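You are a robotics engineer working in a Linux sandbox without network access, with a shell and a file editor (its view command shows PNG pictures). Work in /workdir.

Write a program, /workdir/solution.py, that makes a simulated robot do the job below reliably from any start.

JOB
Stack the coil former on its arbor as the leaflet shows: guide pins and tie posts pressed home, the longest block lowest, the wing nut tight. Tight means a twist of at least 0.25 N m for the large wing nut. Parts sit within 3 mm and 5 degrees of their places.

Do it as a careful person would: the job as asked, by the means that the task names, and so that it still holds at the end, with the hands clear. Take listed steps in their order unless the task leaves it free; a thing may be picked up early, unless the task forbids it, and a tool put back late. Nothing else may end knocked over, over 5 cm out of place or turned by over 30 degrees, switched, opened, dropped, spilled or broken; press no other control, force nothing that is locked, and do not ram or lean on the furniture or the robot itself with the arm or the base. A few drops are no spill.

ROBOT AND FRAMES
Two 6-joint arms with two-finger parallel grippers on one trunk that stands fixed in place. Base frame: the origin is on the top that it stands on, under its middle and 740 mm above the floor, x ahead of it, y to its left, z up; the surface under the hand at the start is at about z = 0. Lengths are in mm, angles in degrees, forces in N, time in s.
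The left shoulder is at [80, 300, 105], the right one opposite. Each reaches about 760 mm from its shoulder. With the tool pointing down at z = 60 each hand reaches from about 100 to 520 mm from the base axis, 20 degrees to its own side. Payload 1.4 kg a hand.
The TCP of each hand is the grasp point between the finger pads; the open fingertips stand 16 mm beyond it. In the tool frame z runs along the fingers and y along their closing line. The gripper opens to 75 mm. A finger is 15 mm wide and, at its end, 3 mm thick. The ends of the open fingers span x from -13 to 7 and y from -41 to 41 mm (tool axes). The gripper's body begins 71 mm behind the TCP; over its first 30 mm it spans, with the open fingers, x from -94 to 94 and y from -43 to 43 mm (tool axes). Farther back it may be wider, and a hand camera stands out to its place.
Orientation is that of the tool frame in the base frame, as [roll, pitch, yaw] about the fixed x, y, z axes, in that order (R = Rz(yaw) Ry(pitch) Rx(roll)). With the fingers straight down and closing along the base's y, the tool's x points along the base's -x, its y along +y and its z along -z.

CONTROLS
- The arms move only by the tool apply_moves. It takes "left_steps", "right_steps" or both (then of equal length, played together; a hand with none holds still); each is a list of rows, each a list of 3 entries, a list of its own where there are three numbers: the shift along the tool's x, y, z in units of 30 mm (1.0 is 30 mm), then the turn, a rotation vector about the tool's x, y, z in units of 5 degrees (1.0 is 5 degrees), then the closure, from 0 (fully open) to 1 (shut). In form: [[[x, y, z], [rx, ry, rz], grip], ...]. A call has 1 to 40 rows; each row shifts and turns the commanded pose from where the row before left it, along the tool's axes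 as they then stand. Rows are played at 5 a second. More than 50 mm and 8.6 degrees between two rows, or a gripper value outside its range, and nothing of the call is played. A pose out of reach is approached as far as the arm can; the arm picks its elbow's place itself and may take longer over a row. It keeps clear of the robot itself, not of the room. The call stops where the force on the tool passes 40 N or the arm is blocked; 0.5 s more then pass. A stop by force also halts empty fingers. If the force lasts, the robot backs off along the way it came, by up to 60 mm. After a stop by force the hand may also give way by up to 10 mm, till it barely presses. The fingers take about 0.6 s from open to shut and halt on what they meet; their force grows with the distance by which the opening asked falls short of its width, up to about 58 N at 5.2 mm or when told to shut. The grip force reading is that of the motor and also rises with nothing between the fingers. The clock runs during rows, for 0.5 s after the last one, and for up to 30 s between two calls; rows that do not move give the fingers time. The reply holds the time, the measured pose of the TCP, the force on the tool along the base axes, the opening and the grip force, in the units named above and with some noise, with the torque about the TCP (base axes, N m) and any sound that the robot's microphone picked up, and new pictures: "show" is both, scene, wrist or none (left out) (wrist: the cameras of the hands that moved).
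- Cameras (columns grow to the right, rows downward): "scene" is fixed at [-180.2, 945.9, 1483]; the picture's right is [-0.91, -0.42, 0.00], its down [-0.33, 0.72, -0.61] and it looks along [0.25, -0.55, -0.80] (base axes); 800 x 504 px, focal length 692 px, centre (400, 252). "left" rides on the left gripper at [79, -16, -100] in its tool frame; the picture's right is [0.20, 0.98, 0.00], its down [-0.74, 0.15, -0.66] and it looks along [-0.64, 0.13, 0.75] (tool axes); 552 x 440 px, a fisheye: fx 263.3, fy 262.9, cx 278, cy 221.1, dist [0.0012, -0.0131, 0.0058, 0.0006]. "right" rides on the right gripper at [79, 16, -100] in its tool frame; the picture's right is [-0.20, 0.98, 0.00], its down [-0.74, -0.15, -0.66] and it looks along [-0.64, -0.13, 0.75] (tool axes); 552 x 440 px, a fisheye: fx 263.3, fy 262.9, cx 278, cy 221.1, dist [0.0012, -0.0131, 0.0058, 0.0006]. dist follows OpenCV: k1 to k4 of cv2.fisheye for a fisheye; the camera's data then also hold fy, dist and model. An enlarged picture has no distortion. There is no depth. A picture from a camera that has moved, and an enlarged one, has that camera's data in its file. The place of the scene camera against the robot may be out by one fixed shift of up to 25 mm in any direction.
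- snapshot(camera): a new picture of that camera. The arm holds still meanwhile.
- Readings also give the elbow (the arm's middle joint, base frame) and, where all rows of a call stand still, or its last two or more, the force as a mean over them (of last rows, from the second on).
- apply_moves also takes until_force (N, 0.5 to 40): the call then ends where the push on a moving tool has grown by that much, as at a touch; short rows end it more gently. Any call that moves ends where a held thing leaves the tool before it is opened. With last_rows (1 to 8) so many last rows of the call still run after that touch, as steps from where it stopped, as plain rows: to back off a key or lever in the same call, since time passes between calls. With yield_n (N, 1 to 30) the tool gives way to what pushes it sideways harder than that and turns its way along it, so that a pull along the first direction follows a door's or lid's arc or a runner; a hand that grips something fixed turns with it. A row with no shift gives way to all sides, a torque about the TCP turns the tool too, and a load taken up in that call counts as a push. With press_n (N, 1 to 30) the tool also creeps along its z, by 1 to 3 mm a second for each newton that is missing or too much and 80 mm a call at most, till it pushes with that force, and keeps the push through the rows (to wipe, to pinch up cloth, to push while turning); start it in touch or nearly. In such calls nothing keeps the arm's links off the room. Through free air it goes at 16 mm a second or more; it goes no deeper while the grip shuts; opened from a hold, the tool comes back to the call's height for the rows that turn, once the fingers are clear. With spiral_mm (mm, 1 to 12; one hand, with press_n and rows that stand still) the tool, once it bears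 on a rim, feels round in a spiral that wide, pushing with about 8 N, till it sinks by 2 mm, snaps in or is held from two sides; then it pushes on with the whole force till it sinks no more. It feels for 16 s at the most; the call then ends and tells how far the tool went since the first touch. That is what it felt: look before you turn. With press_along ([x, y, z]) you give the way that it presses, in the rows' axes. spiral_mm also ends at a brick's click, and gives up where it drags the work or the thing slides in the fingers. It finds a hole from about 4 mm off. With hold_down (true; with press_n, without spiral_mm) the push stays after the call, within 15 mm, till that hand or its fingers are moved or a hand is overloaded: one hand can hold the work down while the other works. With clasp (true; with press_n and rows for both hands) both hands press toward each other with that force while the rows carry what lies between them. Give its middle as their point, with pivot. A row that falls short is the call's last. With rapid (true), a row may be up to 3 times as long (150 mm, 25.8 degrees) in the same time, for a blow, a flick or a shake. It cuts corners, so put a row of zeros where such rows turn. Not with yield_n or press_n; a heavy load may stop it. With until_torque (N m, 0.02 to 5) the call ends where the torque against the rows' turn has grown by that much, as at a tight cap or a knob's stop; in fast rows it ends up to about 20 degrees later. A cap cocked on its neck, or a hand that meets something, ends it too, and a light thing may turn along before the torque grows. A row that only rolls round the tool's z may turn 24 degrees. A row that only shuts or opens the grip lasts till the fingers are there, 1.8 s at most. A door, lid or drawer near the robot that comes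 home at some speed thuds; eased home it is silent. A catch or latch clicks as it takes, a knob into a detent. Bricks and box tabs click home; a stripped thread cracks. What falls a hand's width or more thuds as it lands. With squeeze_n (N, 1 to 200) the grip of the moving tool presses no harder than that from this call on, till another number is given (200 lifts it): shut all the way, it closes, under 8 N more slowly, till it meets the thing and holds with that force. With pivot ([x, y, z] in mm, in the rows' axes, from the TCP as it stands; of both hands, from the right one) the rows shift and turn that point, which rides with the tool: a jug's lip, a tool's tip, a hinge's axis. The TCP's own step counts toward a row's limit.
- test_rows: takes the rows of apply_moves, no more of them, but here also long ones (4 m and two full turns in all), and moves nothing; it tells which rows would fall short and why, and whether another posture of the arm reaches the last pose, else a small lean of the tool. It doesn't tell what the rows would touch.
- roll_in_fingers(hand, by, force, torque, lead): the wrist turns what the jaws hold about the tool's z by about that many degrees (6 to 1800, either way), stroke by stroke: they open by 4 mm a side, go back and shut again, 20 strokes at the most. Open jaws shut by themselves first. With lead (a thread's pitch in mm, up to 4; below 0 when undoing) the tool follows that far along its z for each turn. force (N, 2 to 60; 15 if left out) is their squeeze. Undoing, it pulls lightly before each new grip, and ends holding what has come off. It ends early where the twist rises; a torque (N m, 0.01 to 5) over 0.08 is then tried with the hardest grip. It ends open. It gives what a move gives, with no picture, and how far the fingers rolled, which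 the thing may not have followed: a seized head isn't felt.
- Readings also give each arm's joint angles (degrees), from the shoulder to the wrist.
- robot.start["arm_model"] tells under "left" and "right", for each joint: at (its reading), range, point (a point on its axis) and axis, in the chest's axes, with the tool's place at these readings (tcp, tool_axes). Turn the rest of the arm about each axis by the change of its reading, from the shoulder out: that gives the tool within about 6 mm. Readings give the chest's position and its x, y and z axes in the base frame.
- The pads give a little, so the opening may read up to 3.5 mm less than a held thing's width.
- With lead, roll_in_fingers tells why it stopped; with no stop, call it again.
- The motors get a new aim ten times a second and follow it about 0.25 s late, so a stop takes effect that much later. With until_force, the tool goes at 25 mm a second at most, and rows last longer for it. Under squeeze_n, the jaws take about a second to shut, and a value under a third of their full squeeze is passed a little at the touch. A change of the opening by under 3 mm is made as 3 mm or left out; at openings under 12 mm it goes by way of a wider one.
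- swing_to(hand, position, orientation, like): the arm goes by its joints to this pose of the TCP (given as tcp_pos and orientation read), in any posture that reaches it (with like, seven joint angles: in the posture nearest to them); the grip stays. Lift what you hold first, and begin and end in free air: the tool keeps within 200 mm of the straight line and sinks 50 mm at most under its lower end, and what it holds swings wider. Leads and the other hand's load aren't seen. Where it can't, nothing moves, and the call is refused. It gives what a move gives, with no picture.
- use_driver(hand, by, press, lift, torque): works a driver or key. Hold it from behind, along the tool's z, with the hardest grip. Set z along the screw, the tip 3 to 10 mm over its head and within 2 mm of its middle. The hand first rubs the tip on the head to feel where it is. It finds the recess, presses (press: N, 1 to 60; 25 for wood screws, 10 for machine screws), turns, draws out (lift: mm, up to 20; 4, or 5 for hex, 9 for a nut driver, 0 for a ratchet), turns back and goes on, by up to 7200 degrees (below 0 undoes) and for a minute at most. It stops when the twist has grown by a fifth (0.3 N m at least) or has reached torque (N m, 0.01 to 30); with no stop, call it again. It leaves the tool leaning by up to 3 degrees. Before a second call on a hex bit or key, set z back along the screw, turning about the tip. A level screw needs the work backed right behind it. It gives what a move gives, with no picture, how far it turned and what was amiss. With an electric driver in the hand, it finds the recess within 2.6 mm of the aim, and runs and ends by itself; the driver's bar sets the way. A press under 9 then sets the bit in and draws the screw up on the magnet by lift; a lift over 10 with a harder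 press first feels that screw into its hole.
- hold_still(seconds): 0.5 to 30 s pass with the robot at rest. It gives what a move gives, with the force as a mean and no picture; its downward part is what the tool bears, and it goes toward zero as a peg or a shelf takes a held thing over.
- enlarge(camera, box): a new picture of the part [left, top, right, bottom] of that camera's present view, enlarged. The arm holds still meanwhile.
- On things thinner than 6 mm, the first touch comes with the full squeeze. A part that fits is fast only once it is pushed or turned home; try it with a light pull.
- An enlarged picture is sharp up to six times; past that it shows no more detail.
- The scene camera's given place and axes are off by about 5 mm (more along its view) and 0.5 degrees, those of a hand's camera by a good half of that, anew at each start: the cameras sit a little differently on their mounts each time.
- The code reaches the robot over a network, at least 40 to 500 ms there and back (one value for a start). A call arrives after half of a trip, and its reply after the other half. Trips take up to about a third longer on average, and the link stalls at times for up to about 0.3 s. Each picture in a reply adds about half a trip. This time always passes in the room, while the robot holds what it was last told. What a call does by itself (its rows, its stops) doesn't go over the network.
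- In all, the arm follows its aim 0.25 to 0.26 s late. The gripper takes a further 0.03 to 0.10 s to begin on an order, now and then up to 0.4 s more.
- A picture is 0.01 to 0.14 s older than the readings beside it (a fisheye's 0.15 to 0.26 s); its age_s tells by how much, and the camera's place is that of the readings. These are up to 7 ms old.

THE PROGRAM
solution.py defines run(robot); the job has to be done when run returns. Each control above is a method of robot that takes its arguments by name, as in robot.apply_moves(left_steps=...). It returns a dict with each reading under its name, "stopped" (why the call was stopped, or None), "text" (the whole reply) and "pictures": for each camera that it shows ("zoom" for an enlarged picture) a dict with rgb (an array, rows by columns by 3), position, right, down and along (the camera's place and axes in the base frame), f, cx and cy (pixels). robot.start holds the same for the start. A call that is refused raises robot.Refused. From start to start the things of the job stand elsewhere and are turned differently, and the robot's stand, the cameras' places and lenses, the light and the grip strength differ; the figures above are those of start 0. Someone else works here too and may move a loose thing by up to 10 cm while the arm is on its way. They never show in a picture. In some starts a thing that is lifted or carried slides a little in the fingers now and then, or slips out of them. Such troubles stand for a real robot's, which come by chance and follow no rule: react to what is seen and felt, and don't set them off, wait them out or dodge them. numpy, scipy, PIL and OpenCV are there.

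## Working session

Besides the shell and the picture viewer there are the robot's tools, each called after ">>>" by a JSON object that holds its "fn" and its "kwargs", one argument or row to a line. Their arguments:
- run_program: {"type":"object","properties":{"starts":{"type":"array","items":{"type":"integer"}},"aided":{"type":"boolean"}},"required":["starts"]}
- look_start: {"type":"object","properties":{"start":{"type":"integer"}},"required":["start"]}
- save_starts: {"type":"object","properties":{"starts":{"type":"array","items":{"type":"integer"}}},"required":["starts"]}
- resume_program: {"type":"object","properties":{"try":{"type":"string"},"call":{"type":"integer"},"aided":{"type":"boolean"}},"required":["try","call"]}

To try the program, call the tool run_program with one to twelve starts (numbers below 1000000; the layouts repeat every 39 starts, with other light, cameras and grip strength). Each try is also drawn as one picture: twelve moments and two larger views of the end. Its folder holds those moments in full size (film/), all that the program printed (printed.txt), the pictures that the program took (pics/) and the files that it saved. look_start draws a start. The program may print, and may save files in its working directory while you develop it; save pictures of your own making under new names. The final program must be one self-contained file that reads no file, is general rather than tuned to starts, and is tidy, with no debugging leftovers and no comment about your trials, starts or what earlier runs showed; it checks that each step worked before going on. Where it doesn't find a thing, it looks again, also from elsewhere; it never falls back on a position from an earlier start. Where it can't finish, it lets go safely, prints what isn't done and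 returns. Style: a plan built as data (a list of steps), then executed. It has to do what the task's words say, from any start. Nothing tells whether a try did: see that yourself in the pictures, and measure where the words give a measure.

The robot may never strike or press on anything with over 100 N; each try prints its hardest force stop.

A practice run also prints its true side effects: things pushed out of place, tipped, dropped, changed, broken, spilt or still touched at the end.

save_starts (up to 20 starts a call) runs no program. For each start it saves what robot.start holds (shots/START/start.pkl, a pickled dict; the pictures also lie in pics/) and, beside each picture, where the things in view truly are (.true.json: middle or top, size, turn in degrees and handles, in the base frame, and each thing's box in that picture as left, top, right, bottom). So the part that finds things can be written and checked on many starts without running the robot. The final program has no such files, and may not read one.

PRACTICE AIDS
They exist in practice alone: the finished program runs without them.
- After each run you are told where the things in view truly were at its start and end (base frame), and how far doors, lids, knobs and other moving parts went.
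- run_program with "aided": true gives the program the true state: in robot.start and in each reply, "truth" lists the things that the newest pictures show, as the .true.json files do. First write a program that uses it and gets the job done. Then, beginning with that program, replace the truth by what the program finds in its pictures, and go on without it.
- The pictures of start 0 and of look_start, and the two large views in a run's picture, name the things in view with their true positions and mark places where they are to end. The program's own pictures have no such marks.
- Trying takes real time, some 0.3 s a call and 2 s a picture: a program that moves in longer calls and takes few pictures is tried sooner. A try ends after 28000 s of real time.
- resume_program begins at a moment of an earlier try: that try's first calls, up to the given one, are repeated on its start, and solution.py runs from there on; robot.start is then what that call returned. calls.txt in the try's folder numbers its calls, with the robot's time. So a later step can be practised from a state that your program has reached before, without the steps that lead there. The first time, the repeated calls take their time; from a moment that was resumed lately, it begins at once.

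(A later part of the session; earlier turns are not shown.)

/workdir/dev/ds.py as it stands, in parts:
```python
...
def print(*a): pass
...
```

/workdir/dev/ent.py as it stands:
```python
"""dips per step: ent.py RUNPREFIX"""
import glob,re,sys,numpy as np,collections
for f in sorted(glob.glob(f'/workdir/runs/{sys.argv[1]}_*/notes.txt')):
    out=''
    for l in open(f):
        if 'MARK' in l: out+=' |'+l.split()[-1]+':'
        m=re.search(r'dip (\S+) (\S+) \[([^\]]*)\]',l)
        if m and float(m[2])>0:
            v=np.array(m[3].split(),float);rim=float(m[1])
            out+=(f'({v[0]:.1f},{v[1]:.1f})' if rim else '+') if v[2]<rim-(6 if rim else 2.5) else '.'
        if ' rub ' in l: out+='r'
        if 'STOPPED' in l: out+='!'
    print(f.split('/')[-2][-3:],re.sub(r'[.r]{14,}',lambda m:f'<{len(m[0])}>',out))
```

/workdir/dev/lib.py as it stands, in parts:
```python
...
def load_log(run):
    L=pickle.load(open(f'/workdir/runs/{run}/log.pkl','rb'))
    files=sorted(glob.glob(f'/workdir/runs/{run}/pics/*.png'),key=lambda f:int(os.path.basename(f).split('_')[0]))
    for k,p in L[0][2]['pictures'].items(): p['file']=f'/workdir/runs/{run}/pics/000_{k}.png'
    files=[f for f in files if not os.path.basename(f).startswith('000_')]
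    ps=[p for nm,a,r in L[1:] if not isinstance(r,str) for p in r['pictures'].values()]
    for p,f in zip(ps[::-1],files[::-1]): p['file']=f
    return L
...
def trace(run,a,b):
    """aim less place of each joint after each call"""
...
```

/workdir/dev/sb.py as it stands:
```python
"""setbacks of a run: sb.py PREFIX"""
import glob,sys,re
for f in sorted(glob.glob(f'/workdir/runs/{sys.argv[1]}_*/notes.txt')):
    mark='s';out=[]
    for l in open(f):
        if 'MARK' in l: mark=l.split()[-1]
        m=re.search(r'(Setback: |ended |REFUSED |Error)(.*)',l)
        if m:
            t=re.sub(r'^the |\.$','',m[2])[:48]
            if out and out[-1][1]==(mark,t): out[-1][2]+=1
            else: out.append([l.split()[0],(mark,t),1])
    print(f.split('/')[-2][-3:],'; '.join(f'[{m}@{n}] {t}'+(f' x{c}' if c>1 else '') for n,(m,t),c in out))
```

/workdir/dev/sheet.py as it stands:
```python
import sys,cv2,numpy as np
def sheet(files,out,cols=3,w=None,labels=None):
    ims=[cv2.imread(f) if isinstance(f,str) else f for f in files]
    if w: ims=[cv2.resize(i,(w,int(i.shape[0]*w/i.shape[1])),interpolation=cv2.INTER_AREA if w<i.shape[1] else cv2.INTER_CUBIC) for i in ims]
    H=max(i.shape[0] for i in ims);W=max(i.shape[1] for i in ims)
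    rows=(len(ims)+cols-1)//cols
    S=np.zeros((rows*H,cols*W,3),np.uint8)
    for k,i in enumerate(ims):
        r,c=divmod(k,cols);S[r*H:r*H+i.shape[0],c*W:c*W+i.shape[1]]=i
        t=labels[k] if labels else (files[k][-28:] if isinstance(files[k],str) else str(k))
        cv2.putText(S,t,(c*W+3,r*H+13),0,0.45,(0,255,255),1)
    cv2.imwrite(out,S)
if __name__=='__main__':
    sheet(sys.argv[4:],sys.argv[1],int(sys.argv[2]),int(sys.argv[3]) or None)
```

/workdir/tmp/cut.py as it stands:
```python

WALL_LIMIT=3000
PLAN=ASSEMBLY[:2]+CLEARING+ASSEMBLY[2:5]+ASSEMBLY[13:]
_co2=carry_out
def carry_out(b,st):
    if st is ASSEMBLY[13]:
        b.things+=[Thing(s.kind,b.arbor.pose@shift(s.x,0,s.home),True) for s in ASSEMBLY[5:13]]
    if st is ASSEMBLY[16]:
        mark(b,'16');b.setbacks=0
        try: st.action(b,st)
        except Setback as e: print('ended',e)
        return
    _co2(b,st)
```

```bash
cd /workdir && export OMP_NUM_THREADS=1 && python3 dev/sb.py 027; cat dev/ev.py; cat dev/dbg.py; cat dev/n.sh
```

```text
208 [13@200] tie post is no longer where it was; [14@247] tie post is no longer where it was; [14@253] left arm was stopped: out of reach
210 [1@90] right arm was stopped: stopped in row 14 (right ; [1@103] guide pin is no longer where it was; [1@139] left arm did not get where it was sent; [1@142] guide pin is no longer where it was; [13@255] right arm was stopped: stopped in row 8 (right h; [14@330] tie post does not go into its hole x3; [14@408] left arm was stopped: stopped in row 17 (left ha; [16@516] wing nut does not show on the arbor
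213 [c@105] right arm was stopped: stopped in row 9 (right h; [c@115] right arm was stopped: stopped in row 8 (right h; [2@159] plate does not go on x3; [2@237] plate is no longer where it was; [2@281] plate does not go on x3; [15@510] wing nut does not show well in the fingers; [15@514] left arm finds no place to look from x2; [15@518] there is no place to take the wing nut anew; [15@521] left arm finds no place to look from x2; [15@525] there is no place to take the wing nut anew; [15@532] wing nut does not show well in the fingers x2
218 [c@153] right arm was stopped: stopped in row 9 (right h; [2@197] plate does not go on x3; [2@270] there is no place to take the plate anew; [2@305] plate does not go on x2; [2@342] there is no place to take the plate anew; [2@377] plate does not go on x2
219 [3@136] right arm was stopped: out of reach x4; [13@209] tie post is no longer where it was; [14@246] tie post is no longer where it was; [15@300] wing nut does not show on the arbor
222 [3@146] left arm was stopped: stopped in row 8 (left han; [13@233] tie post does not go into its hole x9
224 [13@179] tie post is no longer where it was; [15@274] wing nut does not show well in the fingers; [16@423] nut does not get tight on the stack
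225 [0@59] guide pin lies otherwise than it did; [13@177] left arm finds no free way; [13@180] tie post is no longer where it was x2; [13@202] tie post lies otherwise than it did; [14@239] tie post is no longer where it was; [15@282] wing nut does not show well in the fingers
226 [14@266] tie post does not go into its hole; [14@272] tie post does not show well in the fingers; [14@307] tie post does not go into its hole; [15@356] left arm was stopped: stopped in row 14 (left ha; [15@413] wing nut does not go on x2; [15@450] there is no place to take the wing nut anew; [15@484] wing nut does not show well in the fingers; [15@520] wing nut does not go on; [15@521] there is no place to take the wing nut anew
227 [13@190] left arm finds no free way; [16@283] wing nut does not show on the arbor
230 [13@183] tie post is no longer where it was; [13@208] tie post does not show well in the fingers; [15@284] right arm finds no place to look from x3; [15@321] wing nut does not show on the arbor; [16@474] nut does not get tight on the stack
233 [1@89] guide pin lies otherwise than it did; [3@146] red block lies otherwise than it did; [4@212] plate does not go on x3; [13@335] right arm was stopped: out of reach x2; [13@354] tie post lies otherwise than it did; [15@426] wing nut does not show well in the fingers
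"""helpers for events.pkl"""
exec(open('/workdir/dev/lib.py').read())
KINDS={k.name:k for k in list(globals().values()) if isinstance(k,Kind)}
def events(run):
    R,W=replay_from(run,0);W.things0=None
    return R,W,pickle.load(open(f'/workdir/runs/{run}/events.pkl','rb'))
def restore(R,W,e,ghost=False,errors=False):
    s=e['state'];R.n=e['n'];W.things=[Thing(KINDS[k],p,pl) for k,p,pl in s['things']];W.arbor=W.calibration.arbor=W.things[0];W.last_seen=s['last_seen'];W.setbacks=s['setbacks']
    for h,d in zip(W.hands,s['hands']):
        h.joints,h.opening,h.hold=d['joints'],d['opening'],d['hold'];h.held=d['held'] and W.things[d['held']]
        if errors: h.model.errors=d['errors']
    if not ghost: W.things=[t for n,t in enumerate(W.things) if n<19 or not t.placed]

# ---- dev tracing
def _wrap(cls,name,after):
    f=getattr(cls,name)
    def g(s,*a,**k):
        r=f(s,*a,**k);after(s,r,*a,**k);return r
    setattr(cls,name,g)
def _lean(g): return round(float(np.degrees(np.arccos(np.clip(-g[2,2],-1,1)))*np.sign(-g[2,0] or 1)))
_wrap(Handler,'choose',lambda s,r,st:r.hand and print('choose',st.kind.name,r.hand.name,round(r.rating),'lean',_lean(r.grip),where(r.grip).round(),'at',r.thing.middle.round()))
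_wrap(Handler,'put_down',lambda s,r,h,p:print('put down at',where(p).round()))
SEAT=[np.eye(4)]
_mo=Handler.move_out
def _move_out(s,g,*a):
    if g.hand: T=g.thing.pose@g.grip;print('move out',g.thing.kind.name,g.hand.name,round(g.rating),'at',g.thing.middle.round(),'w',g.width,g.opening,'tilt',round(np.degrees(np.arccos(np.clip(-T[2,2],-1,1)))),'roll',round(np.degrees(np.arcsin(T[2,1]))),'skew',round(np.degrees(np.arcsin(min(1,abs(T[:3,1]@g.thing.pose[:3,g.thing.kind.long_axis]))))))
    _mo(s,g,*a)
Handler.move_out=_move_out
_rub=rub
def rub(h,seat,r): print('  rub',r);_rub(h,seat,r)
_dip=dip
def dip(h,seat,rim,depth,sway):
    _dip(h,seat,rim,depth,sway);print('  dip',rim,depth,untwist(inverse(seat)@h.load).round(1),'F',h.force[2])
_fo=Hand.follow
def _follow(s,path,pace=TRAVEL,free=True,strain=0.0,**o):
    try: _fo(s,path,pace,free,strain,**o)
    finally:
        if s.closure==1 and not s.held: print('  torque',s.torque,'yaw',yaw_of(s.pose,Y).round(1),'w',s.opening,'F',s.force.round())
Hand.follow=_follow
def _fetched(s,r,st): SEAT[0]=r[1].seat;print('placing',round(r[1].rating),'low',r[1].low)
_wrap(Handler,'fetch',_fetched)
_fit=fit;LAST=[]
def fit(*a,**k):
    F=_fit(*a,**k);LAST.append((a[0],F));return F
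def _sup(shape): return round(float(max([F.support for sh,F in LAST if sh is shape],default=0)),2)
_sl=Handler.sight_load
def _sight_load(s,h,watched=False):
    old=h.hold;sh=h.held.kind.shape;LAST.clear()
    try: _sl(s,h,watched)
    finally: print('  load',_sup(sh),untwist(h.hold@inverse(old)).round(1),'w',h.opening,*(('at',untwist(inverse(SEAT[0])@h.pose@h.hold).round(1),'F',h.force[2]) if watched else ()))
Handler.sight_load=_sight_load
_la=Handler.look_again
def _look_again(s,h,t):
    old=t.pose;LAST.clear()
    try: _la(s,h,t)
    finally: print('  again',_sup(t.kind.shape),t.pose is not None and untwist(inverse(old)@t.pose).round(1))
Handler.look_again=_look_again
_ss=Builder.sight_seated
def _sight_seated(s,t,seat,*a,**k):
    LAST.clear()
    try: return _ss(s,t,seat,*a,**k)
    finally: print('  seated',_sup(t.kind.shape),t.pose is not None and untwist(inverse(seat)@t.pose).round(1))
Builder.sight_seated=_sight_seated
_co=carry_out
def carry_out(b,st):
    k=[s is st for s in ASSEMBLY]
    if True in k: mark(b,str(k.index(True)))
    elif st is CLEARING[0]: mark(b,'c')
    _co(b,st)
def save_world(w,name='world.pkl'):
    pickle.dump(dict(things=[(t.kind.name,t.pose) for t in w.things],placed=[t.placed for t in w.things],errors=[h.model.errors for h in w.hands],
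      sightings=[w.calibration.sightings[h] for h in w.hands],floor=w.floor,bench=w.bench,last_seen=w.last_seen,
      hands=[dict(aim=h.aim,joints=h.joints,extra_trail=h.extra_trail,closure=h.closure,balance=h.balance,mount=h.model.mount,hold=h.hold,held=h.held and w.things.index(h.held),first=dict(h.first_picture,rgb=h.first_picture['rgb']*0)) for h in w.hands]),open(name,'wb'))
def load_world(cls,robot,path):
    D=pickle.load(open(path,'rb'));K={k.name:k for k in globals().values() if isinstance(k,Kind)}
    st=dict(robot.start);st['pictures']={n:dict(d['first'],rgb=d['first']['rgb']+1) for n,d in zip(('left','right'),D['hands'])};robot.start=st
    w=cls(robot);w.things=[Thing(K[k],p,pl) for (k,p),pl in zip(D['things'],D['placed'])];w.arbor=w.calibration.arbor=w.things[0];w.floor=D['floor'];w.bench=D['bench'];w.last_seen=D.get('last_seen')
    for h,d,e,s in zip(w.hands,D['hands'],D['errors'],D['sightings']):
        h.model.errors=e;h.model.mount=d['mount'];w.calibration.sightings[h]=s;h.held=d['held'] and w.things[d['held']]
        for k in('aim','joints','extra_trail','closure','balance','hold'): setattr(h,k,d.get(k,getattr(h,k)))
    return w
def mark(w,tag):
    save_world(w,f'state_{tag}.pkl');save_world(w);print('MARK',tag)
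#!/bin/bash
# n.sh RUN from to : notes between two call numbers, or between two marks with m
if [[ $2 == m* ]]; then sed -n "/MARK ${2#m}\$/,/MARK ${3#m}\$/p" /workdir/runs/$1/notes.txt; else awk -v a=$2 -v b=$3 '$1>=a && $1<=b' /workdir/runs/$1/notes.txt; fi | sed -E 's/ +/ /g; s/\[ /[/g; s/ \]/]/g' | cut -c1-130
```

```bash
cd /workdir && cat dev/lib.py; cat dev/ds.py; cat dev/sub.py; cat dev/pics.py
```

```text
"""load all src modules into one namespace"""
import glob,sys,pickle,json,os,re,time
sys.path.insert(0,'/workdir/dev')
from sheet import sheet
for _f in sorted(glob.glob('/workdir/src/[0-9]*.py')):
    exec(compile(open(_f).read(),_f,'exec'))
if os.path.exists('/workdir/tmp/s.png'): os.remove('/workdir/tmp/s.png')
np.set_printoptions(precision=2,suppress=True,linewidth=200)
@functools.lru_cache(maxsize=4)
def load_log(run):
    L=pickle.load(open(f'/workdir/runs/{run}/log.pkl','rb'))
    files=sorted(glob.glob(f'/workdir/runs/{run}/pics/*.png'),key=lambda f:int(os.path.basename(f).split('_')[0]))
    for k,p in L[0][2]['pictures'].items(): p['file']=f'/workdir/runs/{run}/pics/000_{k}.png'
    files=[f for f in files if not os.path.basename(f).startswith('000_')]
    ps=[p for nm,a,r in L[1:] if not isinstance(r,str) for p in r['pictures'].values()]
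    for p,f in zip(ps[::-1],files[::-1]): p['file']=f
    return L
def with_rgb(run,n,r):
    r=dict(r);r['pictures']={k:dict(p,rgb=cv2.imread(p['file'])[:,:,::-1].copy() if os.path.exists(p.get('file','')) else np.ones((440,552,3),np.uint8)) for k,p in r['pictures'].items()};return r
class Replay:
    class Refused(Exception): pass
    class End(BaseException): pass
    def __init__(s,run,until=None):
        s.run=run;s.log=load_log(run);s.n=0;s.start=with_rgb(run,0,s.log[0][2]);s.until=until or len(s.log)-1;s.t=0
    def __getattr__(s,name):
        def call(**k):
            if s.n>=s.until: raise s.End('end of log')
            s.n+=1;nm,args,r=s.log[s.n]
            if nm!=name: raise s.End(f'call {s.n}: {name} but log has {nm}')
            if isinstance(r,str): raise s.Refused(r)
            s.t=r.get('t',s.t);return with_rgb(s.run,s.n,r)
        return call
def truths(run):
    out={}
    for nm,a,r in load_log(run):
        if isinstance(r,str): continue
        tr=r.get('truth') or []
        for l in (tr.values() if isinstance(tr,dict) else [tr]):
            for t in l:
                c=np.array(t['centre'])
                if not any(norm(c-np.array(o['centre']))<4 for o in out.setdefault(t['name'],[])): out[t['name']].append(t)
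    return out
def survey_views(run):
    """Hands and views of a logged run (uncalibrated)"""
    R=Replay(run);H={n:Hand(R,n) for n in('left','right')};V=[]
    for n,(nm,a,r) in enumerate(R.log):
        if nm=='apply_moves' or nm=='swing_to':
            h=H[a['hand'] if nm=='swing_to' else 'left' if 'left_steps' in a else 'right']
            if nm=='swing_to': h.aim=backward(h.reading,h.side)
            else:
                T=forward(h.aim,h.side)
                for s,w,g in a[h.name+'_steps']: T=T@twist(np.r_[np.array(s)*30,np.array(w)*5])
                h.aim=backward(T,h.side)
            if not isinstance(r,str): h.take(r)
        elif nm in('snapshot','enlarge'):
            V.append(View(H[a['camera']],list(with_rgb(run,n,r)['pictures'].values())[0]));V[-1].n=n
    return H,V
def draw(view,items,k=1,blockers=(),crop=None):
    """items: (shape,pose[,bgr])"""
    im=cv2.resize(view.picture['rgb'][:,:,::-1],None,fx=k,fy=k,interpolation=cv2.INTER_CUBIC)
    for it in items:
        for u in (view.expect(it[0],it[1],blockers)[1]+.5)*k-.5:
            cv2.circle(im,(int(u[0]*16),int(u[1]*16)),10 if k<2 else 14,it[2] if len(it)>2 else (255,0,255),-1,cv2.LINE_AA,4)
    if crop is not None:
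        c=view.pixels(np.asarray(crop[0],float));im=cv2.getRectSubPix(im,(crop[1],crop[1]),tuple(float(x) for x in c*k))
    return im
def calibrated(st,run='011'):
    D=pickle.load(open(f'/workdir/tmp/cal_{st}.pkl','rb'));w=World(Replay(f'{run}_start{st}'));w.arbor.pose=D['arbor'];V=[]
    for h in w.hands: h.model.errors=D['errors'][h.name]
    for d in D['views']:
        h=w.hands[d['hand']=='right'];h.joints=d['joints'];V.append(View(h,d['picture']))
    return w,V
def ray(view,px):
    p=view.picture;d=(np.array(px,float)-[p['cx'],p['cy']])/[p['f'],p.get('fy',p['f'])]
    if p.get('model')=='fisheye':
        r=norm(d);a=r
        for _ in range(8): a=r/np.polyval([*p['dist'][::-1],1],a*a)
        d=np.r_[d/r*np.sin(a),np.cos(a)]
    else: d=unit(np.r_[d,1])
    return view.pose[:3,:3]@d
def on_plane(view,px,z):
    d=ray(view,px);return view.eye+d*(z-view.eye[2])/d[2]
def triangulate(obs):
    A=[];b=[]
    for v,px in obs:
        d=ray(v,px);P=np.eye(3)-np.outer(d,d);A.append(P);b.append(P@v.eye)
    return np.linalg.lstsq(np.vstack(A),np.concatenate(b),rcond=None)[0]
def run_views(run,ns=None):
    """views of a logged run with its final calibration, by call number; things from world.pkl"""
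    D=pickle.load(open(f'/workdir/runs/{run}/world.pkl','rb'));R=Replay(run);H={n:Hand(R,n) for n in('left','right')};V={}
    for h,e in zip(H.values(),D['errors']): h.model.errors=e
    for n,(nm,a,r) in enumerate(R.log):
        if nm in('apply_moves','swing_to'):
            h=H[a['hand'] if nm=='swing_to' else 'left' if 'left_steps' in a else 'right']
            if nm=='swing_to': h.aim=backward(h.reading,h.side)
            else:
                T=forward(h.aim,h.side)
                for s,w,g in a[h.name+'_steps']: T=T@twist(np.r_[np.array(s)*30,np.array(w)*5])
                h.aim=backward(T,h.side)
            if not isinstance(r,str): h.take(r)
        elif nm in('snapshot','enlarge') and (ns is None or n in ns):
            V[n]=View(H[a['camera']],list(with_rgb(run,n,r)['pictures'].values())[0])
    return V,D['things']
def truth_world(n):
    """a World from the saved truth; the arbor's place is only guessed"""
    w=Builder(Fake(n));T=[]
    for f in glob.glob(f'/workdir/shots/{n}/pics/*.true.json'):
        for t in json.load(open(f))['things']:
            if not any(o['name']==t['name'] and norm(np.subtract(o['centre'],t['centre']))<4 for o in T): T.append(t)
    K={'cheek':PLATE,'red':RED,'yellow':YELLOW,'green':GREEN,'blue':BLUE,'white':WHITE,'guide':PIN,'brass':POST,'large':NUT}
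    w.things.remove(w.all(UNSEEN)[0]);w.floor=10.
    for t in T:
        k=K.get(t['name'].split()[0]);c=t['centre']
        if k is None or not w.lost(k): continue
        P=shift(c[0],c[1])@turn(Z,t['yaw']-90*(k in(NUT,POST)))@k.rests[int(k is NUT and t['tilt']<95)]
        w.lost(k)[0].pose=shift(c[0],c[1],5) if k is PIN else P
        if k is PLATE: w.things.append(Thing(RIBS,P))
    a,b=[where(t.pose) for t in w.all(PIN)];w.all(PIN_BLOCK)[0].pose=shift(*((a+b)/2)[:2])@turn(Z,np.degrees(np.arctan2(*(a-b)[1::-1])))
    c=np.mean([where(t.pose) for t in w.all(PLATE)],0);pts=np.vstack([carry(P,s.cloud) for s,P,_ in w.bodies()])
    def gap(x,y): return min(ARBOR.shape.distance(carry(inverse(shift(x,y,10)@turn(Z,90)),pts*[1,1,0])).min(),POST_BLOCK.shape.distance(carry(inverse(shift(x-105,y-55)@turn(Z,90)),pts*[1,1,0])).min(),20)-abs(y-c[1]+295)*.05-abs(x-385)*.05
    x,y=max(((x,y) for x in(285,335,385) for y in c[1]-np.arange(250,345,10)),key=lambda p:gap(*p))
    w.arbor.pose=shift(x,y,BASE_TOP)@turn(Z,90);w.all(POST_BLOCK)[0].pose=shift(x-105,y-55)@turn(Z,90);w.bench=BENCH+[x,y]
    w.things.append(Thing(LEAFLET,shift(x+192,y)@turn(Y,30)))
    return w
def trace(run,a,b):
    """aim less place of each joint after each call"""
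    L=load_log(run);aim={}
    for n,(nm,k,r) in enumerate(L[:b+1]):
        if isinstance(r,str) or nm not in('apply_moves','swing_to'): continue
        name=k.get('hand') or ('left' if 'left_steps' in k else 'right');side=1 if name=='left' else -1
        P=shift(*r[name+'_tcp_pos']);P[:3,:3]=Rotation.from_euler('xyz',r[name+'_orientation'],degrees=True).as_matrix()
        if nm=='swing_to':
            T=shift(*k['position']);T[:3,:3]=Rotation.from_euler('xyz',k['orientation'],degrees=True).as_matrix()
        else:
            T=aim[name]
            for s,w,g in k[name+'_steps']: T=T@twist(np.r_[np.array(s)*30,np.array(w)*5])
        aim[name]=T;q=backward(P,side)
        if n>=a: print(n,name[0],len(k.get(name+'_steps',[])),'q',q.round(1),'lag',(backward(T,side)-q).round(1),'z',round(P[2,3],1),'F',np.round(r[name+'_ft_force']),'w',r[name+'_grip_width'],(r['stopped'] or '')[:40])
def replay_from(run,tag,until=None):
    """(Replay, Builder) at a MARK of a logged run"""
    src=open('/workdir/dev/dbg.py').read();exec(src[src.index('def load_world'):src.index('def mark')],globals())
    n=int([l for l in open(f'/workdir/runs/{run}/notes.txt') if l.strip().endswith(f'MARK {tag}')][0].split()[0])
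    R=Replay(run,until);R.n=n;R.start=[r for _,_,r in R.log[:n+1] if 'left_tcp_pos' in r][-1]
    return R,load_world(Builder,R,f'/workdir/runs/{run}/state_{tag}.pkl')
def spy(shape,IM,R,calls,**k):
    """draw the best fit of this shape in the views at these calls"""
    global fit
    f0=fit;best={}
    def fit(sh,start,frame,spread,views,blockers=(),*a,**kw):
        F=f0(sh,start,frame,spread,views,blockers,*a,**kw)
        if sh is shape and R.n in calls and F.support>best.get(R.n,0):
            best[R.n]=F.support
            for i,v in enumerate(views):
                s=f0(sh,F.pose,frame,[.01]*6,[v],blockers,(2,))
                im=draw(v,[(sh,F.pose),(ARBOR.shape,W.arbor.pose,(0,255,0))],1,[b for b in blockers if b[0] is not ARBOR.shape]);cv2.putText(im,f'{F.support:.2f} own {s.support:.2f} seen {s.seen:.2f}',(60,30),0,.8,(0,255,255),2);IM[R.n,i]=im
        return F
"""ds.py RUN... : replay whole runs with the code that made them (src + tmp/cut.py) and keep the state at every sighting"""
exec(open('/workdir/dev/lib.py').read())
src=open('/workdir/dev/dbg.py').read();exec(src[src.index('def save_world'):src.index('def mark')])
def mark(*a): pass
def print(*a): pass
import builtins
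EV=[];CUR={}
def snap(w): return dict(things=[(t.kind.name,t.pose,t.placed) for t in w.things],last_seen=w.last_seen,setbacks=w.setbacks,
    hands=[dict(joints=h.joints,opening=h.opening,hold=h.hold,held=h.held and w.things.index(h.held),errors=h.model.errors) for h in w.hands])
def hook(cls,name,f):
    g=getattr(cls,name)
    def h(s,*a,**k):
        e=dict(what=name,n=R.n,state=snap(s),step=CUR.get('k'),seat=CUR.get('seat'),**f(s,*a,**k));EV.append(e);r=g(s,*a,**k);e['after']=snap(s);return r
    setattr(cls,name,h)
hook(Handler,'sight_load',lambda s,h,watched=False:dict(hand=s.hands.index(h),watched=watched))
hook(Handler,'look_again',lambda s,h,t:dict(hand=s.hands.index(h),thing=s.things.index(t)))
hook(Handler,'watch',lambda s,h,t,p:dict(hand=s.hands.index(h),target=t,postures=p))
hook(Builder,'sight_seated',lambda s,t,seat,heights,hands,enough=.4:dict(thing=s.things.index(t),at=seat,heights=heights,hands=[s.hands.index(h) for h in hands]))
hook(Builder,'leave',lambda s,h,st,seat:dict(hand=s.hands.index(h)))
_f=Handler.fetch
def fetch(s,st): r=_f(s,st);CUR['seat']=r[1].seat;return r
Handler.fetch=fetch
_d=dip
def dip(h,seat,rim,depth,sway):
    _d(h,seat,rim,depth,sway)
    if rim and depth>0 and height(h,seat)<rim-6: EV.append(dict(what='pass',n=R.n,rim=rim,joints=h.joints,step=CUR['k']))
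_co=carry_out
def carry_out(b,st):
    k=[s is st for s in ASSEMBLY];CUR['k']=k.index(True) if True in k else -1;_co(b,st)
exec(open('/workdir/tmp/cut.py').read())
for run in sys.argv[1:]:
    R,W=replay_from(run,0);EV.clear()
    for h in W.hands: h.anchored=True
    try:
        for st in PLAN: carry_out(W,st)
    except (Replay.End,Setback) as e: builtins.print(e)
    builtins.print(run,R.n,len(R.log),len(EV),flush=True);pickle.dump(EV,open(f'/workdir/runs/{run}/events.pkl','wb'))
def sub(f,a,b,n=1):
    f='/workdir/'+f;s=open(f).read();assert a in s,(f,a);open(f,'w').write(s.replace(a,b) if n==0 else s.replace(a,b,n))
def block(f,a,b,new):
    f='/workdir/'+f;s=open(f).read();i=s.index(a);j=s.index(b,i) if b else len(s);open(f,'w').write(s[:i]+new+s[j:])
"""pics.py RUN cols width call... : contact sheet of the pictures taken at these calls"""
import sys;sys.path.insert(0,'/workdir/dev')
import pickle,glob,os
from sheet import sheet
def files(run):
    L=pickle.load(open(f'/workdir/runs/{run}/log.pkl','rb'))
    fs=sorted(glob.glob(f'/workdir/runs/{run}/pics/*.png'),key=lambda f:int(os.path.basename(f).split('_')[0]))
    fs=[f for f in fs if not os.path.basename(f).startswith('000_')]
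    ns=[n for n,(nm,a,r) in enumerate(L) if n and not isinstance(r,str) for p in r['pictures']]
    return dict(zip(ns[::-1],fs[::-1]))
if __name__=='__main__':
    out=[];lab=[];run=sys.argv[1]
    for a in sys.argv[4:]:
        if 'start' in a: run=a;continue
        F=files(run);n=max(k for k in F if k<=int(a));out.append(F[n]);lab.append(f'{run[-3:]}:{n}')
    sheet(out,'/workdir/tmp/s.png',int(sys.argv[2]),int(sys.argv[3]),lab)
```

```bash
cd /workdir && export OMP_NUM_THREADS=1 && cat > tmp/a.py <<'E'
exec(open('/workdir/dev/lib.py').read())
L=load_log('027_start222')
print(L[146][2]['text'][:1500]); print([k for k in L[146][2]])
print(L[147][0],L[147][2]['text'][:300], L[147][2]['t']-L[146][2]['t'])
trace('027_start222',128,175)
E
python3 tmp/a.py
```

```text
t: 337.6
left_tcp_pos: [276.0, 33.6, 68.0]
left_orientation: [-176.6, 43.0, -176.8]
left_ft_force: [0.2, 0.4, -0.2]
left_torque: [0.01, 0.02, 0.03]
left_grip_width: 0.0
left_grasp_force: 38.6
left_joint angles: [62.7, 1.0, 0.0, 121.8, 32.8, 126.7, 56.4]
left_elbow: [71.0, 278.0, 369.0]
right_tcp_pos: [239.4, -299.8, 240.7]
right_orientation: [179.8, 35.2, 179.7]
right_ft_force: [0.8, 0.7, 0.2]
right_torque: [0.0, 0.02, -0.02]
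right_grip_width: 57.4
right_grasp_force: 0.1
right_joint angles: [0.0, -35.1, 0.0, 104.8, 75.1, 90.0, 0.3]
right_elbow: [-72.0, -300.0, 320.9]
chest position: [-0.1, -0.1, 105.1]
chest axes: [[1.0, 0.0, 0.0], [0.0, 1.0, 0.0], [0.0, 0.0, 1.0]]
['stopped', 'text', 't', 'left_tcp_pos', 'left_orientation', 'left_ft_force', 'left_torque', 'left_grip_width', 'left_grasp_force', 'left_joint angles', 'left_elbow', 'right_tcp_pos', 'right_orientation', 'right_ft_force', 'right_torque', 'right_grip_width', 'right_grasp_force', 'right_joint angles', 'right_elbow', 'chest position', 'chest axes', 'pictures', 'wall']
apply_moves t: 341.4
left_tcp_pos: [227.1, 97.4, 182.6]
left_orientation: [-153.4, 1.3, -133.3]
left_ft_force: [-1.0, -0.5, -0.3]
left_mean force: [0.13, -0.5, -1.05]
left_torque: [0.01, 0.0, -0.01]
left_grip_width: 75.1
left_grasp_force: 0.0
left_joint angles: [40.9, -25.4, 0.0, 116.6, 62.1, 90.1, 87.3]
left_e 3.7999999999999545
128 r 2 q [ 59.8 -16.8  89.2  67.7 114.5   0.6] lag [ 0.1  0.3 -0.6 -0.5  0.2  0.3] z 288.4 F [0. 0. 0.] w 75.1 
129 r 30 q [-13.7  56.9  46.8  60.5  61.8 101.4] lag [ 0.   1.5 -0.9 -0.4 -0.9  0.5] z 59.8 F [-3.  0. -0.] w 54.0 
131 r 11 q [-13.1  57.   54.9  53.3  61.4 100.7] lag [ 0.4  1.8  0.7 -1.6 -0.6 -0.1] z 22.5 F [-1. -1.  4.] w 54.0 
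132 r 5 q [-13.3  57.1  55.2  52.9  60.8 101.1] lag [ 0.6  1.8  0.5 -1.2  1.8  0.7] z 22.1 F [-1. -2.  5.] w 54.0 
133 r 3 q [-13.3  57.1  55.3  53.   60.8 101.3] lag [ 0.6  1.8  0.4 -1.2  1.7  0.5] z 21.3 F [-0. -1.  4.] w 43.7 
134 r 10 q [-12.8  55.2  48.5  61.   62.6 101.7] lag [ 0.1 -1.6 -1.4  0.7 -0.   0.1] z 64.1 F [-0. -0. -1.] w 43.7 
135 r 40 q [ 39.8  14.2  56.4  56.  101.1 -49. ] lag [ 0.2 -1.3  0.  -1.2  0.9 -1.3] z 338.1 F [2. 2. 1.] w 43.7 
136 r 27 q [  80.    27.2   97.9   59.8  120.9 -101.4] lag [ 0.1  0.5  0.5  0.   1.3 -0.5] z 53.8 F [ 0.  1. -0.] w 43.7 
137 r 10 q [  79.8   30.1  102.4   50.5  122.7 -101.6] lag [-0.4  1.5  0.6 -0.8 -0.4 -0.3] z 22.2 F [ 0. -0.  3.] w 43.7 
138 r 9 q [  79.8   26.6   97.5   59.7  121.1 -101.1] lag [-0.3 -1.5 -0.8  0.4 -0.8  0.3] z 59.3 F [-0.  0. -1.] w 57.4 
140 r 30 q [ -0.2 -35.2 104.9  75.   89.8   0.1] lag [-0.1 -0.3  0.8  0.8 -0.6  0.5] z 240.6 F [ 1. -0.  1.] w 57.4 
141 l 15 q [ 62.1   2.  120.2  33.8 126.2  55.8] lag [ 0.5  1.1  0.4 -0.6  0.9  0.7] z 69.3 F [0. 1. 1.] w 62.2 
143 l 11 q [ 62.7   5.5 127.2  23.4 126.6  56.4] lag [ 0.4  1.1  0.4 -0.5  0.9  0.4] z 26.5 F [0. 0. 1.] w 62.2 
144 l 3 q [ 62.7   5.6 127.2  23.5 126.7  56.5] lag [ 0.4  1.   0.5 -0.6  0.9  0.4] z 26.3 F [0. 1. 1.] w 43.3 
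145 l 9 q [ 62.7   1.  121.7  32.6 126.7  56.3] lag [ 0.4 -0.7 -1.5  1.4  0.8  0.6] z 68.7 F [ 0.  0. -1.] w 0.0 stopped in row 8 (left hand): the held t
146 l 0 q [ 62.7   1.1 121.8  32.6 126.7  56.3] lag [ 0.1 -0.  -0.1 -0.1  0.   0. ] z 68.0 F [ 0.  0. -0.] w 0.0 
147 l 13 q [ 40.9 -25.3 116.7  62.   90.1  87.3] lag [-0.6 -0.6 -1.   0.7 -0.7  0.2] z 182.6 F [-1. -0. -0.] w 75.1 
150 l 14 q [ 63.    3.  120.4  31.7 125.8  53.7] lag [ 0.5  0.7  0.6 -0.9  0.9 -0.5] z 65.0 F [ 0. -0.  2.] w 62.2 
152 l 10 q [ 63.3   6.4 126.6  22.  126.1  53.7] lag [ 0.3  0.8  0.6 -0.6  0.6 -0.6] z 25.8 F [-1. -0.  0.] w 62.2 
153 l 3 q [ 63.2   6.3 126.7  21.6 126.   53.3] lag [ 0.3  0.8  0.4 -0.3  0.7 -0.2] z 25.9 F [-1. -1.  1.] w 43.3 
154 l 9 q [ 63.4   1.9 121.2  31.5 126.1  53.3] lag [ 0.2 -1.  -1.4  0.5  0.6 -0.2] z 67.3 F [ 0. -1. -1.] w 43.3 
156 l 28 q [ 39.6  28.   52.5  69.4  62.1 -42.4] lag [-0.3  1.1 -0.6  0.1 -0.8 -0.4] z 218.2 F [-1.  1. -1.] w 43.3 
157 r 14 q [ 50.2  -8.   73.7  77.1 101.9 -22.2] lag [-0.2  0.6 -0.7  1.  -0.8 -0. ] z 312.2 F [ 0. -1. -2.] w 75.1 
160 l 11 q [ 39.5  24.6  66.6  58.8  61.9 -42.3] lag [-0.3 -1.7  0.7 -1.1 -0.9 -0.5] z 181.3 F [ 2. -1.  1.] w 43.3 
161 l 7 q [ 39.5  23.9  72.7  53.6  61.9 -42.3] lag [-0.3 -1.8  0.8 -1.3 -0.9 -0.6] z 158.4 F [ 3. -3.  1.] w 43.3 
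162 l 5 q [ 39.5  23.4  77.5  49.3  61.9 -42.3] lag [-0.3 -1.6  0.3 -1.1 -0.9 -0.5] z 140.7 F [ 2. -2.  0.] w 43.3 
163 l 5 q [ 39.5  23.5  81.9  44.9  61.8 -42.3] lag [-0.4  1.2 -0.1 -0.8 -0.8 -0.5] z 120.3 F [-0. -1.  0.] w 43.3 
164 l 5 q [ 39.5  24.1  84.7  41.9  61.5 -42.5] lag [-0.3  0.9  0.8 -1.8 -0.6 -0.4] z 103.8 F [-0.  0. -0.] w 43.3 
165 l 6 q [ 39.5  24.5  88.   38.1  61.6 -42. ] lag [-0.3  1.2  0.9 -1.9  1.   0.4] z 87.7 F [-2.  2.  4.] w 43.3 
166 l 2 q [ 39.6  24.4  88.   38.1  61.7 -42. ] lag [-0.1  0.7  0.4 -0.4  0.4  0.2] z 88.1 F [-0.  2.  3.] w 43.3 
167 l 11 q [ 39.4  23.1  76.8  50.4  61.6 -42.2] lag [ 0.1 -1.2 -1.2  0.8  0.5  0.4] z 145.8 F [ 0.  0. -1.] w 57.4 
170 r 14 q [ -0.  -34.7 104.   74.3  90.   -0.5] lag [-0.3 -0.7  1.8 -0.3 -0.8  1.1] z 245.7 F [0. 0. 1.] w 75.1 
171 l 18 q [ -8.3   2.4 120.4  19.3  76.4 -19.5] lag [-0.3 -1.4  0.9 -0.8  0.5 -0.4] z 72.6 F [3. 1. 0.] w 74.4 
173 l 11 q [ -8.8   5.6 127.3   8.8  75.5 -20. ] lag [-0.3  0.9  0.9 -1.1 -0.8 -0.7] z 31.8 F [-0.  0.  1.] w 74.4 
174 l 3 q [ -8.8   5.7 127.4   8.7  75.5 -20. ] lag [-0.3  0.9  0.9 -1.  -0.8 -0.7] z 31.9 F [-0.  0.  4.] w 54.8 
175 l 9 q [ -9.    1.5 121.6  18.4  75.2 -20. ] lag [-0.1 -1.2 -1.2  0.6 -0.5 -0.6] z 73.4 F [ 0. -0. -2.] w 54.8 
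```

```bash
cd /workdir && export OMP_NUM_THREADS=1 && python3 dev/ent.py 027; for r in 208 210 213 218 219 222 224 225 226 227 230 233; do grep -B1 -A1 ' rub' runs/027_start$r/notes.txt | grep load | sed -E 's/ +/ /g; s/\[ /[/g; s/ \]/]/g; s/\[[^]]*\] w/w/' | sed "s/^/$r /" | cut -c1-90; done | head -70
```

```text
208  |0:..r |1:.. |c: |2:(0.2,-0.0)(0.4,-0.4) |3:(-0.2,0.2)(-0.5,-0.4) |4:(-0.1,0.7)(0.1,0.3) |13:+ |14:+ |15:.(0.3,-0.3) |16:!!
210  |0:.+ |1:!..r |c: |2:(0.2,-0.1)(-0.2,-0.3) |3:(0.7,0.8)(0.3,0.4) |4:(-0.4,0.1)(0.2,0.6) |13:!..r |14:<27>!.. |15:(0.5,-0.0) |16:!
213  |0:. |1:.. |c:!! |2:<72>(0.7,-0.9)(0.3,-1.0) |3:(0.1,0.5)(-0.2,0.3) |4:..(-0.4,0.5)(-0.6,0.1) |13:..r |14:+ |15:
218  |0:. |1:..r |c:! |2:<84>
219  |0:..r |1:.. |c: |2:(-0.0,-0.5)(-0.5,-0.5) |3:..(0.1,1.2)(-0.6,0.7) |4:(-0.2,0.3)(-0.6,0.5) |13:+ |14:+ |15:(-0.0,0.0) |16:!
222  |0:.+ |1:. |c: |2:(0.8,0.4)(0.6,1.2) |3:!(0.4,-0.3)(0.4,-0.9) |4:(0.7,-0.4)(0.3,0.2) |13:<81>
224  |0:.+ |1:.+ |c: |2:(0.7,-0.1)(0.4,0.9) |3:(0.9,-0.4)(0.8,-0.4) |4:(0.8,0.1)(0.6,0.6) |13:..r |14:+ |15:.(-1.0,-0.1) |16:
225  |0:. |1:..r |c: |2:..(-1.7,1.1)(-0.4,0.1) |3:(0.0,-0.5)(-0.4,0.4) |4:(-0.7,-0.0)(-0.8,-0.4) |13:..r |14:+ |15:(1.6,-0.3) |16:!
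226  |0:.+ |1:.. |c: |2:(-0.4,-0.4)(-0.2,-0.7) |3:..(0.9,0.7)(1.2,-0.1) |4:(0.3,-0.4)(-0.1,-1.2) |13:.. |14:<21> |15:!<52>
227  |0:..r |1:..r |c: |2:(-0.1,-0.0).(0.7,-0.3) |3:(1.1,1.4)(0.4,0.4) |4:(0.8,0.0)(0.8,-0.0) |13:+ |14:+ |15:(0.2,1.3) |16:
230  |0:. |1:..r |c: |2:(-0.3,-0.1)(-0.7,-0.8) |3:(-0.8,-0.4)(-0.8,-0.2) |4:(-0.9,0.3)(0.2,-1.5) |13:..r..r..r.+ |14:..r+ |15:....r |16:!
233  |0:..r |1:. |c: |2:..(-1.1,0.4)(-0.1,1.2) |3:..(0.3,-2.4)(-0.0,-1.8) |4:....r....r..(-0.9,-1.3)....r....r..(-0.8,-0.5)....r....r..(-0.1,-1.8)....r...(0.5,-0.2) |13:. |14:..r |15:.(2.0,-0.5) |16:!
208 97 226s load 0.87 w 4.8 at [-0.5 -0.2 -0.9 0.1 0.2 -0.2] F 5.5
208 101 235s load 0.91 w 4.8 at [0.3 0.1 -3.5 -0. -0.4 0.1] F 0.3
210 166 375s load 0.7 w 4.5 at [0.4 0.4 -1.3 -0.6 -0.4 0.1] F 0.7
210 170 385s load 0.76 w 4.5 at [0. -0.1 -4.9 -0.4 -0.7 0.1] F 1.2
210 275 644s load 0.75 w 11.4 at [1. 0.3 -1. -0. -0.7 -0.1] F 3.1
210 279 654s load 0.75 w 11.4 at [0.6 0.2 -8.2 0.1 -1.4 0.] F -0.1
210 306 721s load 0.72 w 11.4 at [5.6 3.4 3.7 1.7 -0.5 -1.2] F 0.6
210 310 732s load 0.73 w 11.4 at [4.7 2.6 1.8 0.7 2.2 -1.9] F 0.4
210 316 740s load 0.69 w 11.4 at [5.4 3.6 3.6 1.4 -0.6 -1.4] F 1.2
210 320 752s load 0.73 w 11.4 at [4.6 3.9 1.8 0.9 2.6 -1.6] F -0.3
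210 326 760s load 0.76 w 11.4 at [5.7 3.4 3.3 1.5 -0.6 -1.2] F 0.9
210 330 771s load 0.72 w 11.4 at [5.4 4.1 2.3 1. 1.2 -1.5] F -0.4
210 343 792s load 0.68 w 11.4 at [5. 3.3 2.5 0.9 -0.5 -1.] F 0.4
210 347 803s load 0.7 w 11.4 at [4.4 3.7 1.2 0.4 1.6 -1.] F -0.5
210 353 811s load 0.69 w 11.4 at [5.2 4.2 4.2 2.2 -0.9 -1.1] F 0.5
210 357 822s load 0.68 w 11.4 at [4.3 4.8 2.4 1.5 1.6 -1.1] F -0.5
210 363 830s load 0.7 w 11.4 at [5.4 4. 2. 1.3 -0.3 -0.7] F 0.3
210 367 841s load 0.69 w 11.4 at [4.3 2.6 -0.1 1. 0.9 -1.6] F -0.7
210 380 863s load 0.7 w 11.4 at [7.3 6.5 12.3 1.6 -1.6 -1.] F 3.6
210 384 875s load 0.66 w 11.4 at [3.3 0.4 8.4 0.8 1.1 -1.7] F -1.5
210 390 883s load 0.72 w 11.4 at [4.3 6. 2.8 1.5 0.3 -1.1] F 0.8
210 394 894s load 0.62 w 11.4 at [4. -0.2 1.1 0.5 1. -2.1] F -0.8
210 400 902s load 0.66 w 11.4 at [3.9 4.8 1.7 1.7 -0. -1.2] F -0.4
210 404 914s load 0.64 w 11.4 at [3.6 0.5 1.1 0.9 1.8 -2.1] F -0.9
213 455 1020s load 0.84 w 11.7 at [0.5 -0.4 -1.4 -0.1 -0.1 -0.2] F 1.7
213 459 1029s load 0.81 w 11.7 at [0.4 0.1 -8.5 -0.2 -1.9 0.] F 0.1
218 136 331s load 0.9 w 4.8 at [-0.4 -0.9 -1.1 -0.4 0.2 0.1] F 1.7
218 140 341s load 0.9 w 4.8 at [-0.1 0.1 -4.6 0.1 -0.5 -0.4] F 3.6
219 75 188s load 0.77 w 5.2 at [-1.4 0.4 -0.2 0.1 0.5 -0.1] F 2.6
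219 79 198s load 0.77 w 5.2 at [0.2 0. -3. -0.2 -0.2 0.3] F 0.7
222 209 473s load 0.74 w 11.5 at [-2.4 -6.6 2.6 -1.3 -0.6 0.1] F 0.7
222 213 483s load 0.79 w 11.5 at [-7.5 -7. 0.6 -0.8 3.4 -0.4] F -0.2
222 219 490s load 0.82 w 11.5 at [-3. -5.2 -0.4 -0.1 0.3 -0.3] F 0.6
222 223 500s load 0.79 w 11.5 at [-4.8 -4.5 -0.3 -0.7 1.2 0.] F -0.8
222 229 507s load 0.8 w 11.5 at [-4.2 -7. 0.9 -1.5 0.7 -0.4] F 0.9
222 233 517s load 0.78 w 11.5 at [-5.2 -5.6 -0.3 -0.3 1.3 -0.2] F 0.3
222 247 538s load 0.83 w 11.5 at [-2.8 -6.5 1.1 -1.1 0.5 0.] F 0.9
222 251 548s load 0.78 w 11.5 at [-6.1 -5.3 -0.1 -0.7 1.5 0.2] F -0.9
222 257 555s load 0.81 w 11.5 at [-3.5 -6.2 -0.1 -0.9 0.4 -0.1] F 0.9
222 261 565s load 0.8 w 11.5 at [-5.2 -6.7 -0.1 -0.7 1.4 -0.] F -0.2
222 267 572s load 0.81 w 11.5 at [-3.7 -7. 0.6 -1.1 0.5 -0.4] F 0.0
222 271 582s load 0.81 w 11.5 at [-5.8 -4.9 -0.1 -0.6 1.4 0.1] F -0.8
222 284 603s load 0.75 w 11.5 at [-5.1 -7. -0.1 -1. 0.6 -0.4] F -0.6
222 288 613s load 0.76 w 11.5 at [-4.4 -5.6 1.2 -1. 1.2 0.3] F -0.3
222 294 620s load 0.79 w 11.5 at [-2.9 -6.6 1.2 -1.2 0.8 -0.] F 0.3
222 298 630s load 0.78 w 11.5 at [-5.3 -4.3 0. -0.6 1.4 0.3] F -0.5
222 304 637s load 0.74 w 11.5 at [-4.2 -6.7 -0. -1.1 0.8 -0.3] F 1.0
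222 308 647s load 0.78 w 11.5 at [-4.1 -4.4 0.6 -0.7 1.1 0.3] F -1.2
222 332 712s load 0.83 w 11.5 at [-3.3 -6. -0.2 -3.3 1.1 0.7] F 0.5
222 337 724s load 0.79 w 11.5 at [-6.1 -4.4 -0.1 -0.7 4.2 0.6] F -1.1
222 343 731s load 0.74 w 11.5 at [-4.6 -4.9 0.8 -0.6 0.5 -0.1] F -0.7
222 347 741s load 0.78 w 11.5 at [-6.5 -4.9 -0.1 -0.4 2.6 0.2] F -0.2
222 353 748s load 0.78 w 11.5 at [-3.5 -5.2 -0.4 -0.7 0.5 -0.2] F 1.4
222 357 758s load 0.8 w 11.5 at [-5.7 -6.3 0.7 -2.1 2.4 0.3] F 0.1
222 370 778s load 0.79 w 11.5 at [-3.6 -6.7 0.9 -1.6 0.6 -0.4] F 1.0
222 374 788s load 0.75 w 11.5 at [-6.6 -5.1 -0.2 -1.1 3.4 0.3] F -0.5
222 380 796s load 0.74 w 11.5 at [-3.1 -5.5 -0.4 -0.7 0.6 -0.3] F 0.3
222 384 805s load 0.76 w 11.5 at [-4.8 -3.4 -0.5 -0.4 2.2 0.1] F -1.0
222 390 812s load 0.71 w 11.5 at [-4.7 -4.6 -0. 0.2 2.7 0.] F 0.2
222 395 824s load 0.73 w 11.5 at [-4.4 -4.9 2.1 -1.5 2.6 0.4] F -0.5
222 426 895s load 0.78 w 11.5 at [-1.5 -1.1 -0.1 0.1 0.3 0.3] F 2.5
222 430 904s load 0.78 w 11.5 at [-3.4 -4.2 0.8 -1.6 1.2 0.3] F -1.5
222 436 910s load 0.79 w 11.5 at [-3.7 -3.5 -0. -0.3 0.4 -0.4] F 1.2
222 440 920s load 0.7 w 11.5 at [-4. -3.9 2.5 -1. 1.1 0.7] F 0.0
222 446 927s load 0.79 w 11.5 at [-3.6 -5.2 0.2 -0.6 1. -0.2] F -0.9
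222 450 937s load 0.82 w 11.5 at [-3.9 -2.6 -0.1 -0.6 0.8 0.4] F -1.1
222 463 957s load 0.74 w 11.5 at [-2.5 -3.7 -0.3 -0.9 0.4 -0.2] F 1.5
222 467 967s load 0.76 w 11.5 at [-3.5 -4.9 3.8 -1.2 1.1 0.4] F -0.5
222 473 974s load 0.79 w 11.5 at [-2.9 -0.9 -0.3 0.1 -0. 0.] F 2.2
222 477 983s load 0.77 w 11.5 at [-5.1 -4.8 1.5 -1.5 2. 0.1] F -0.6
```

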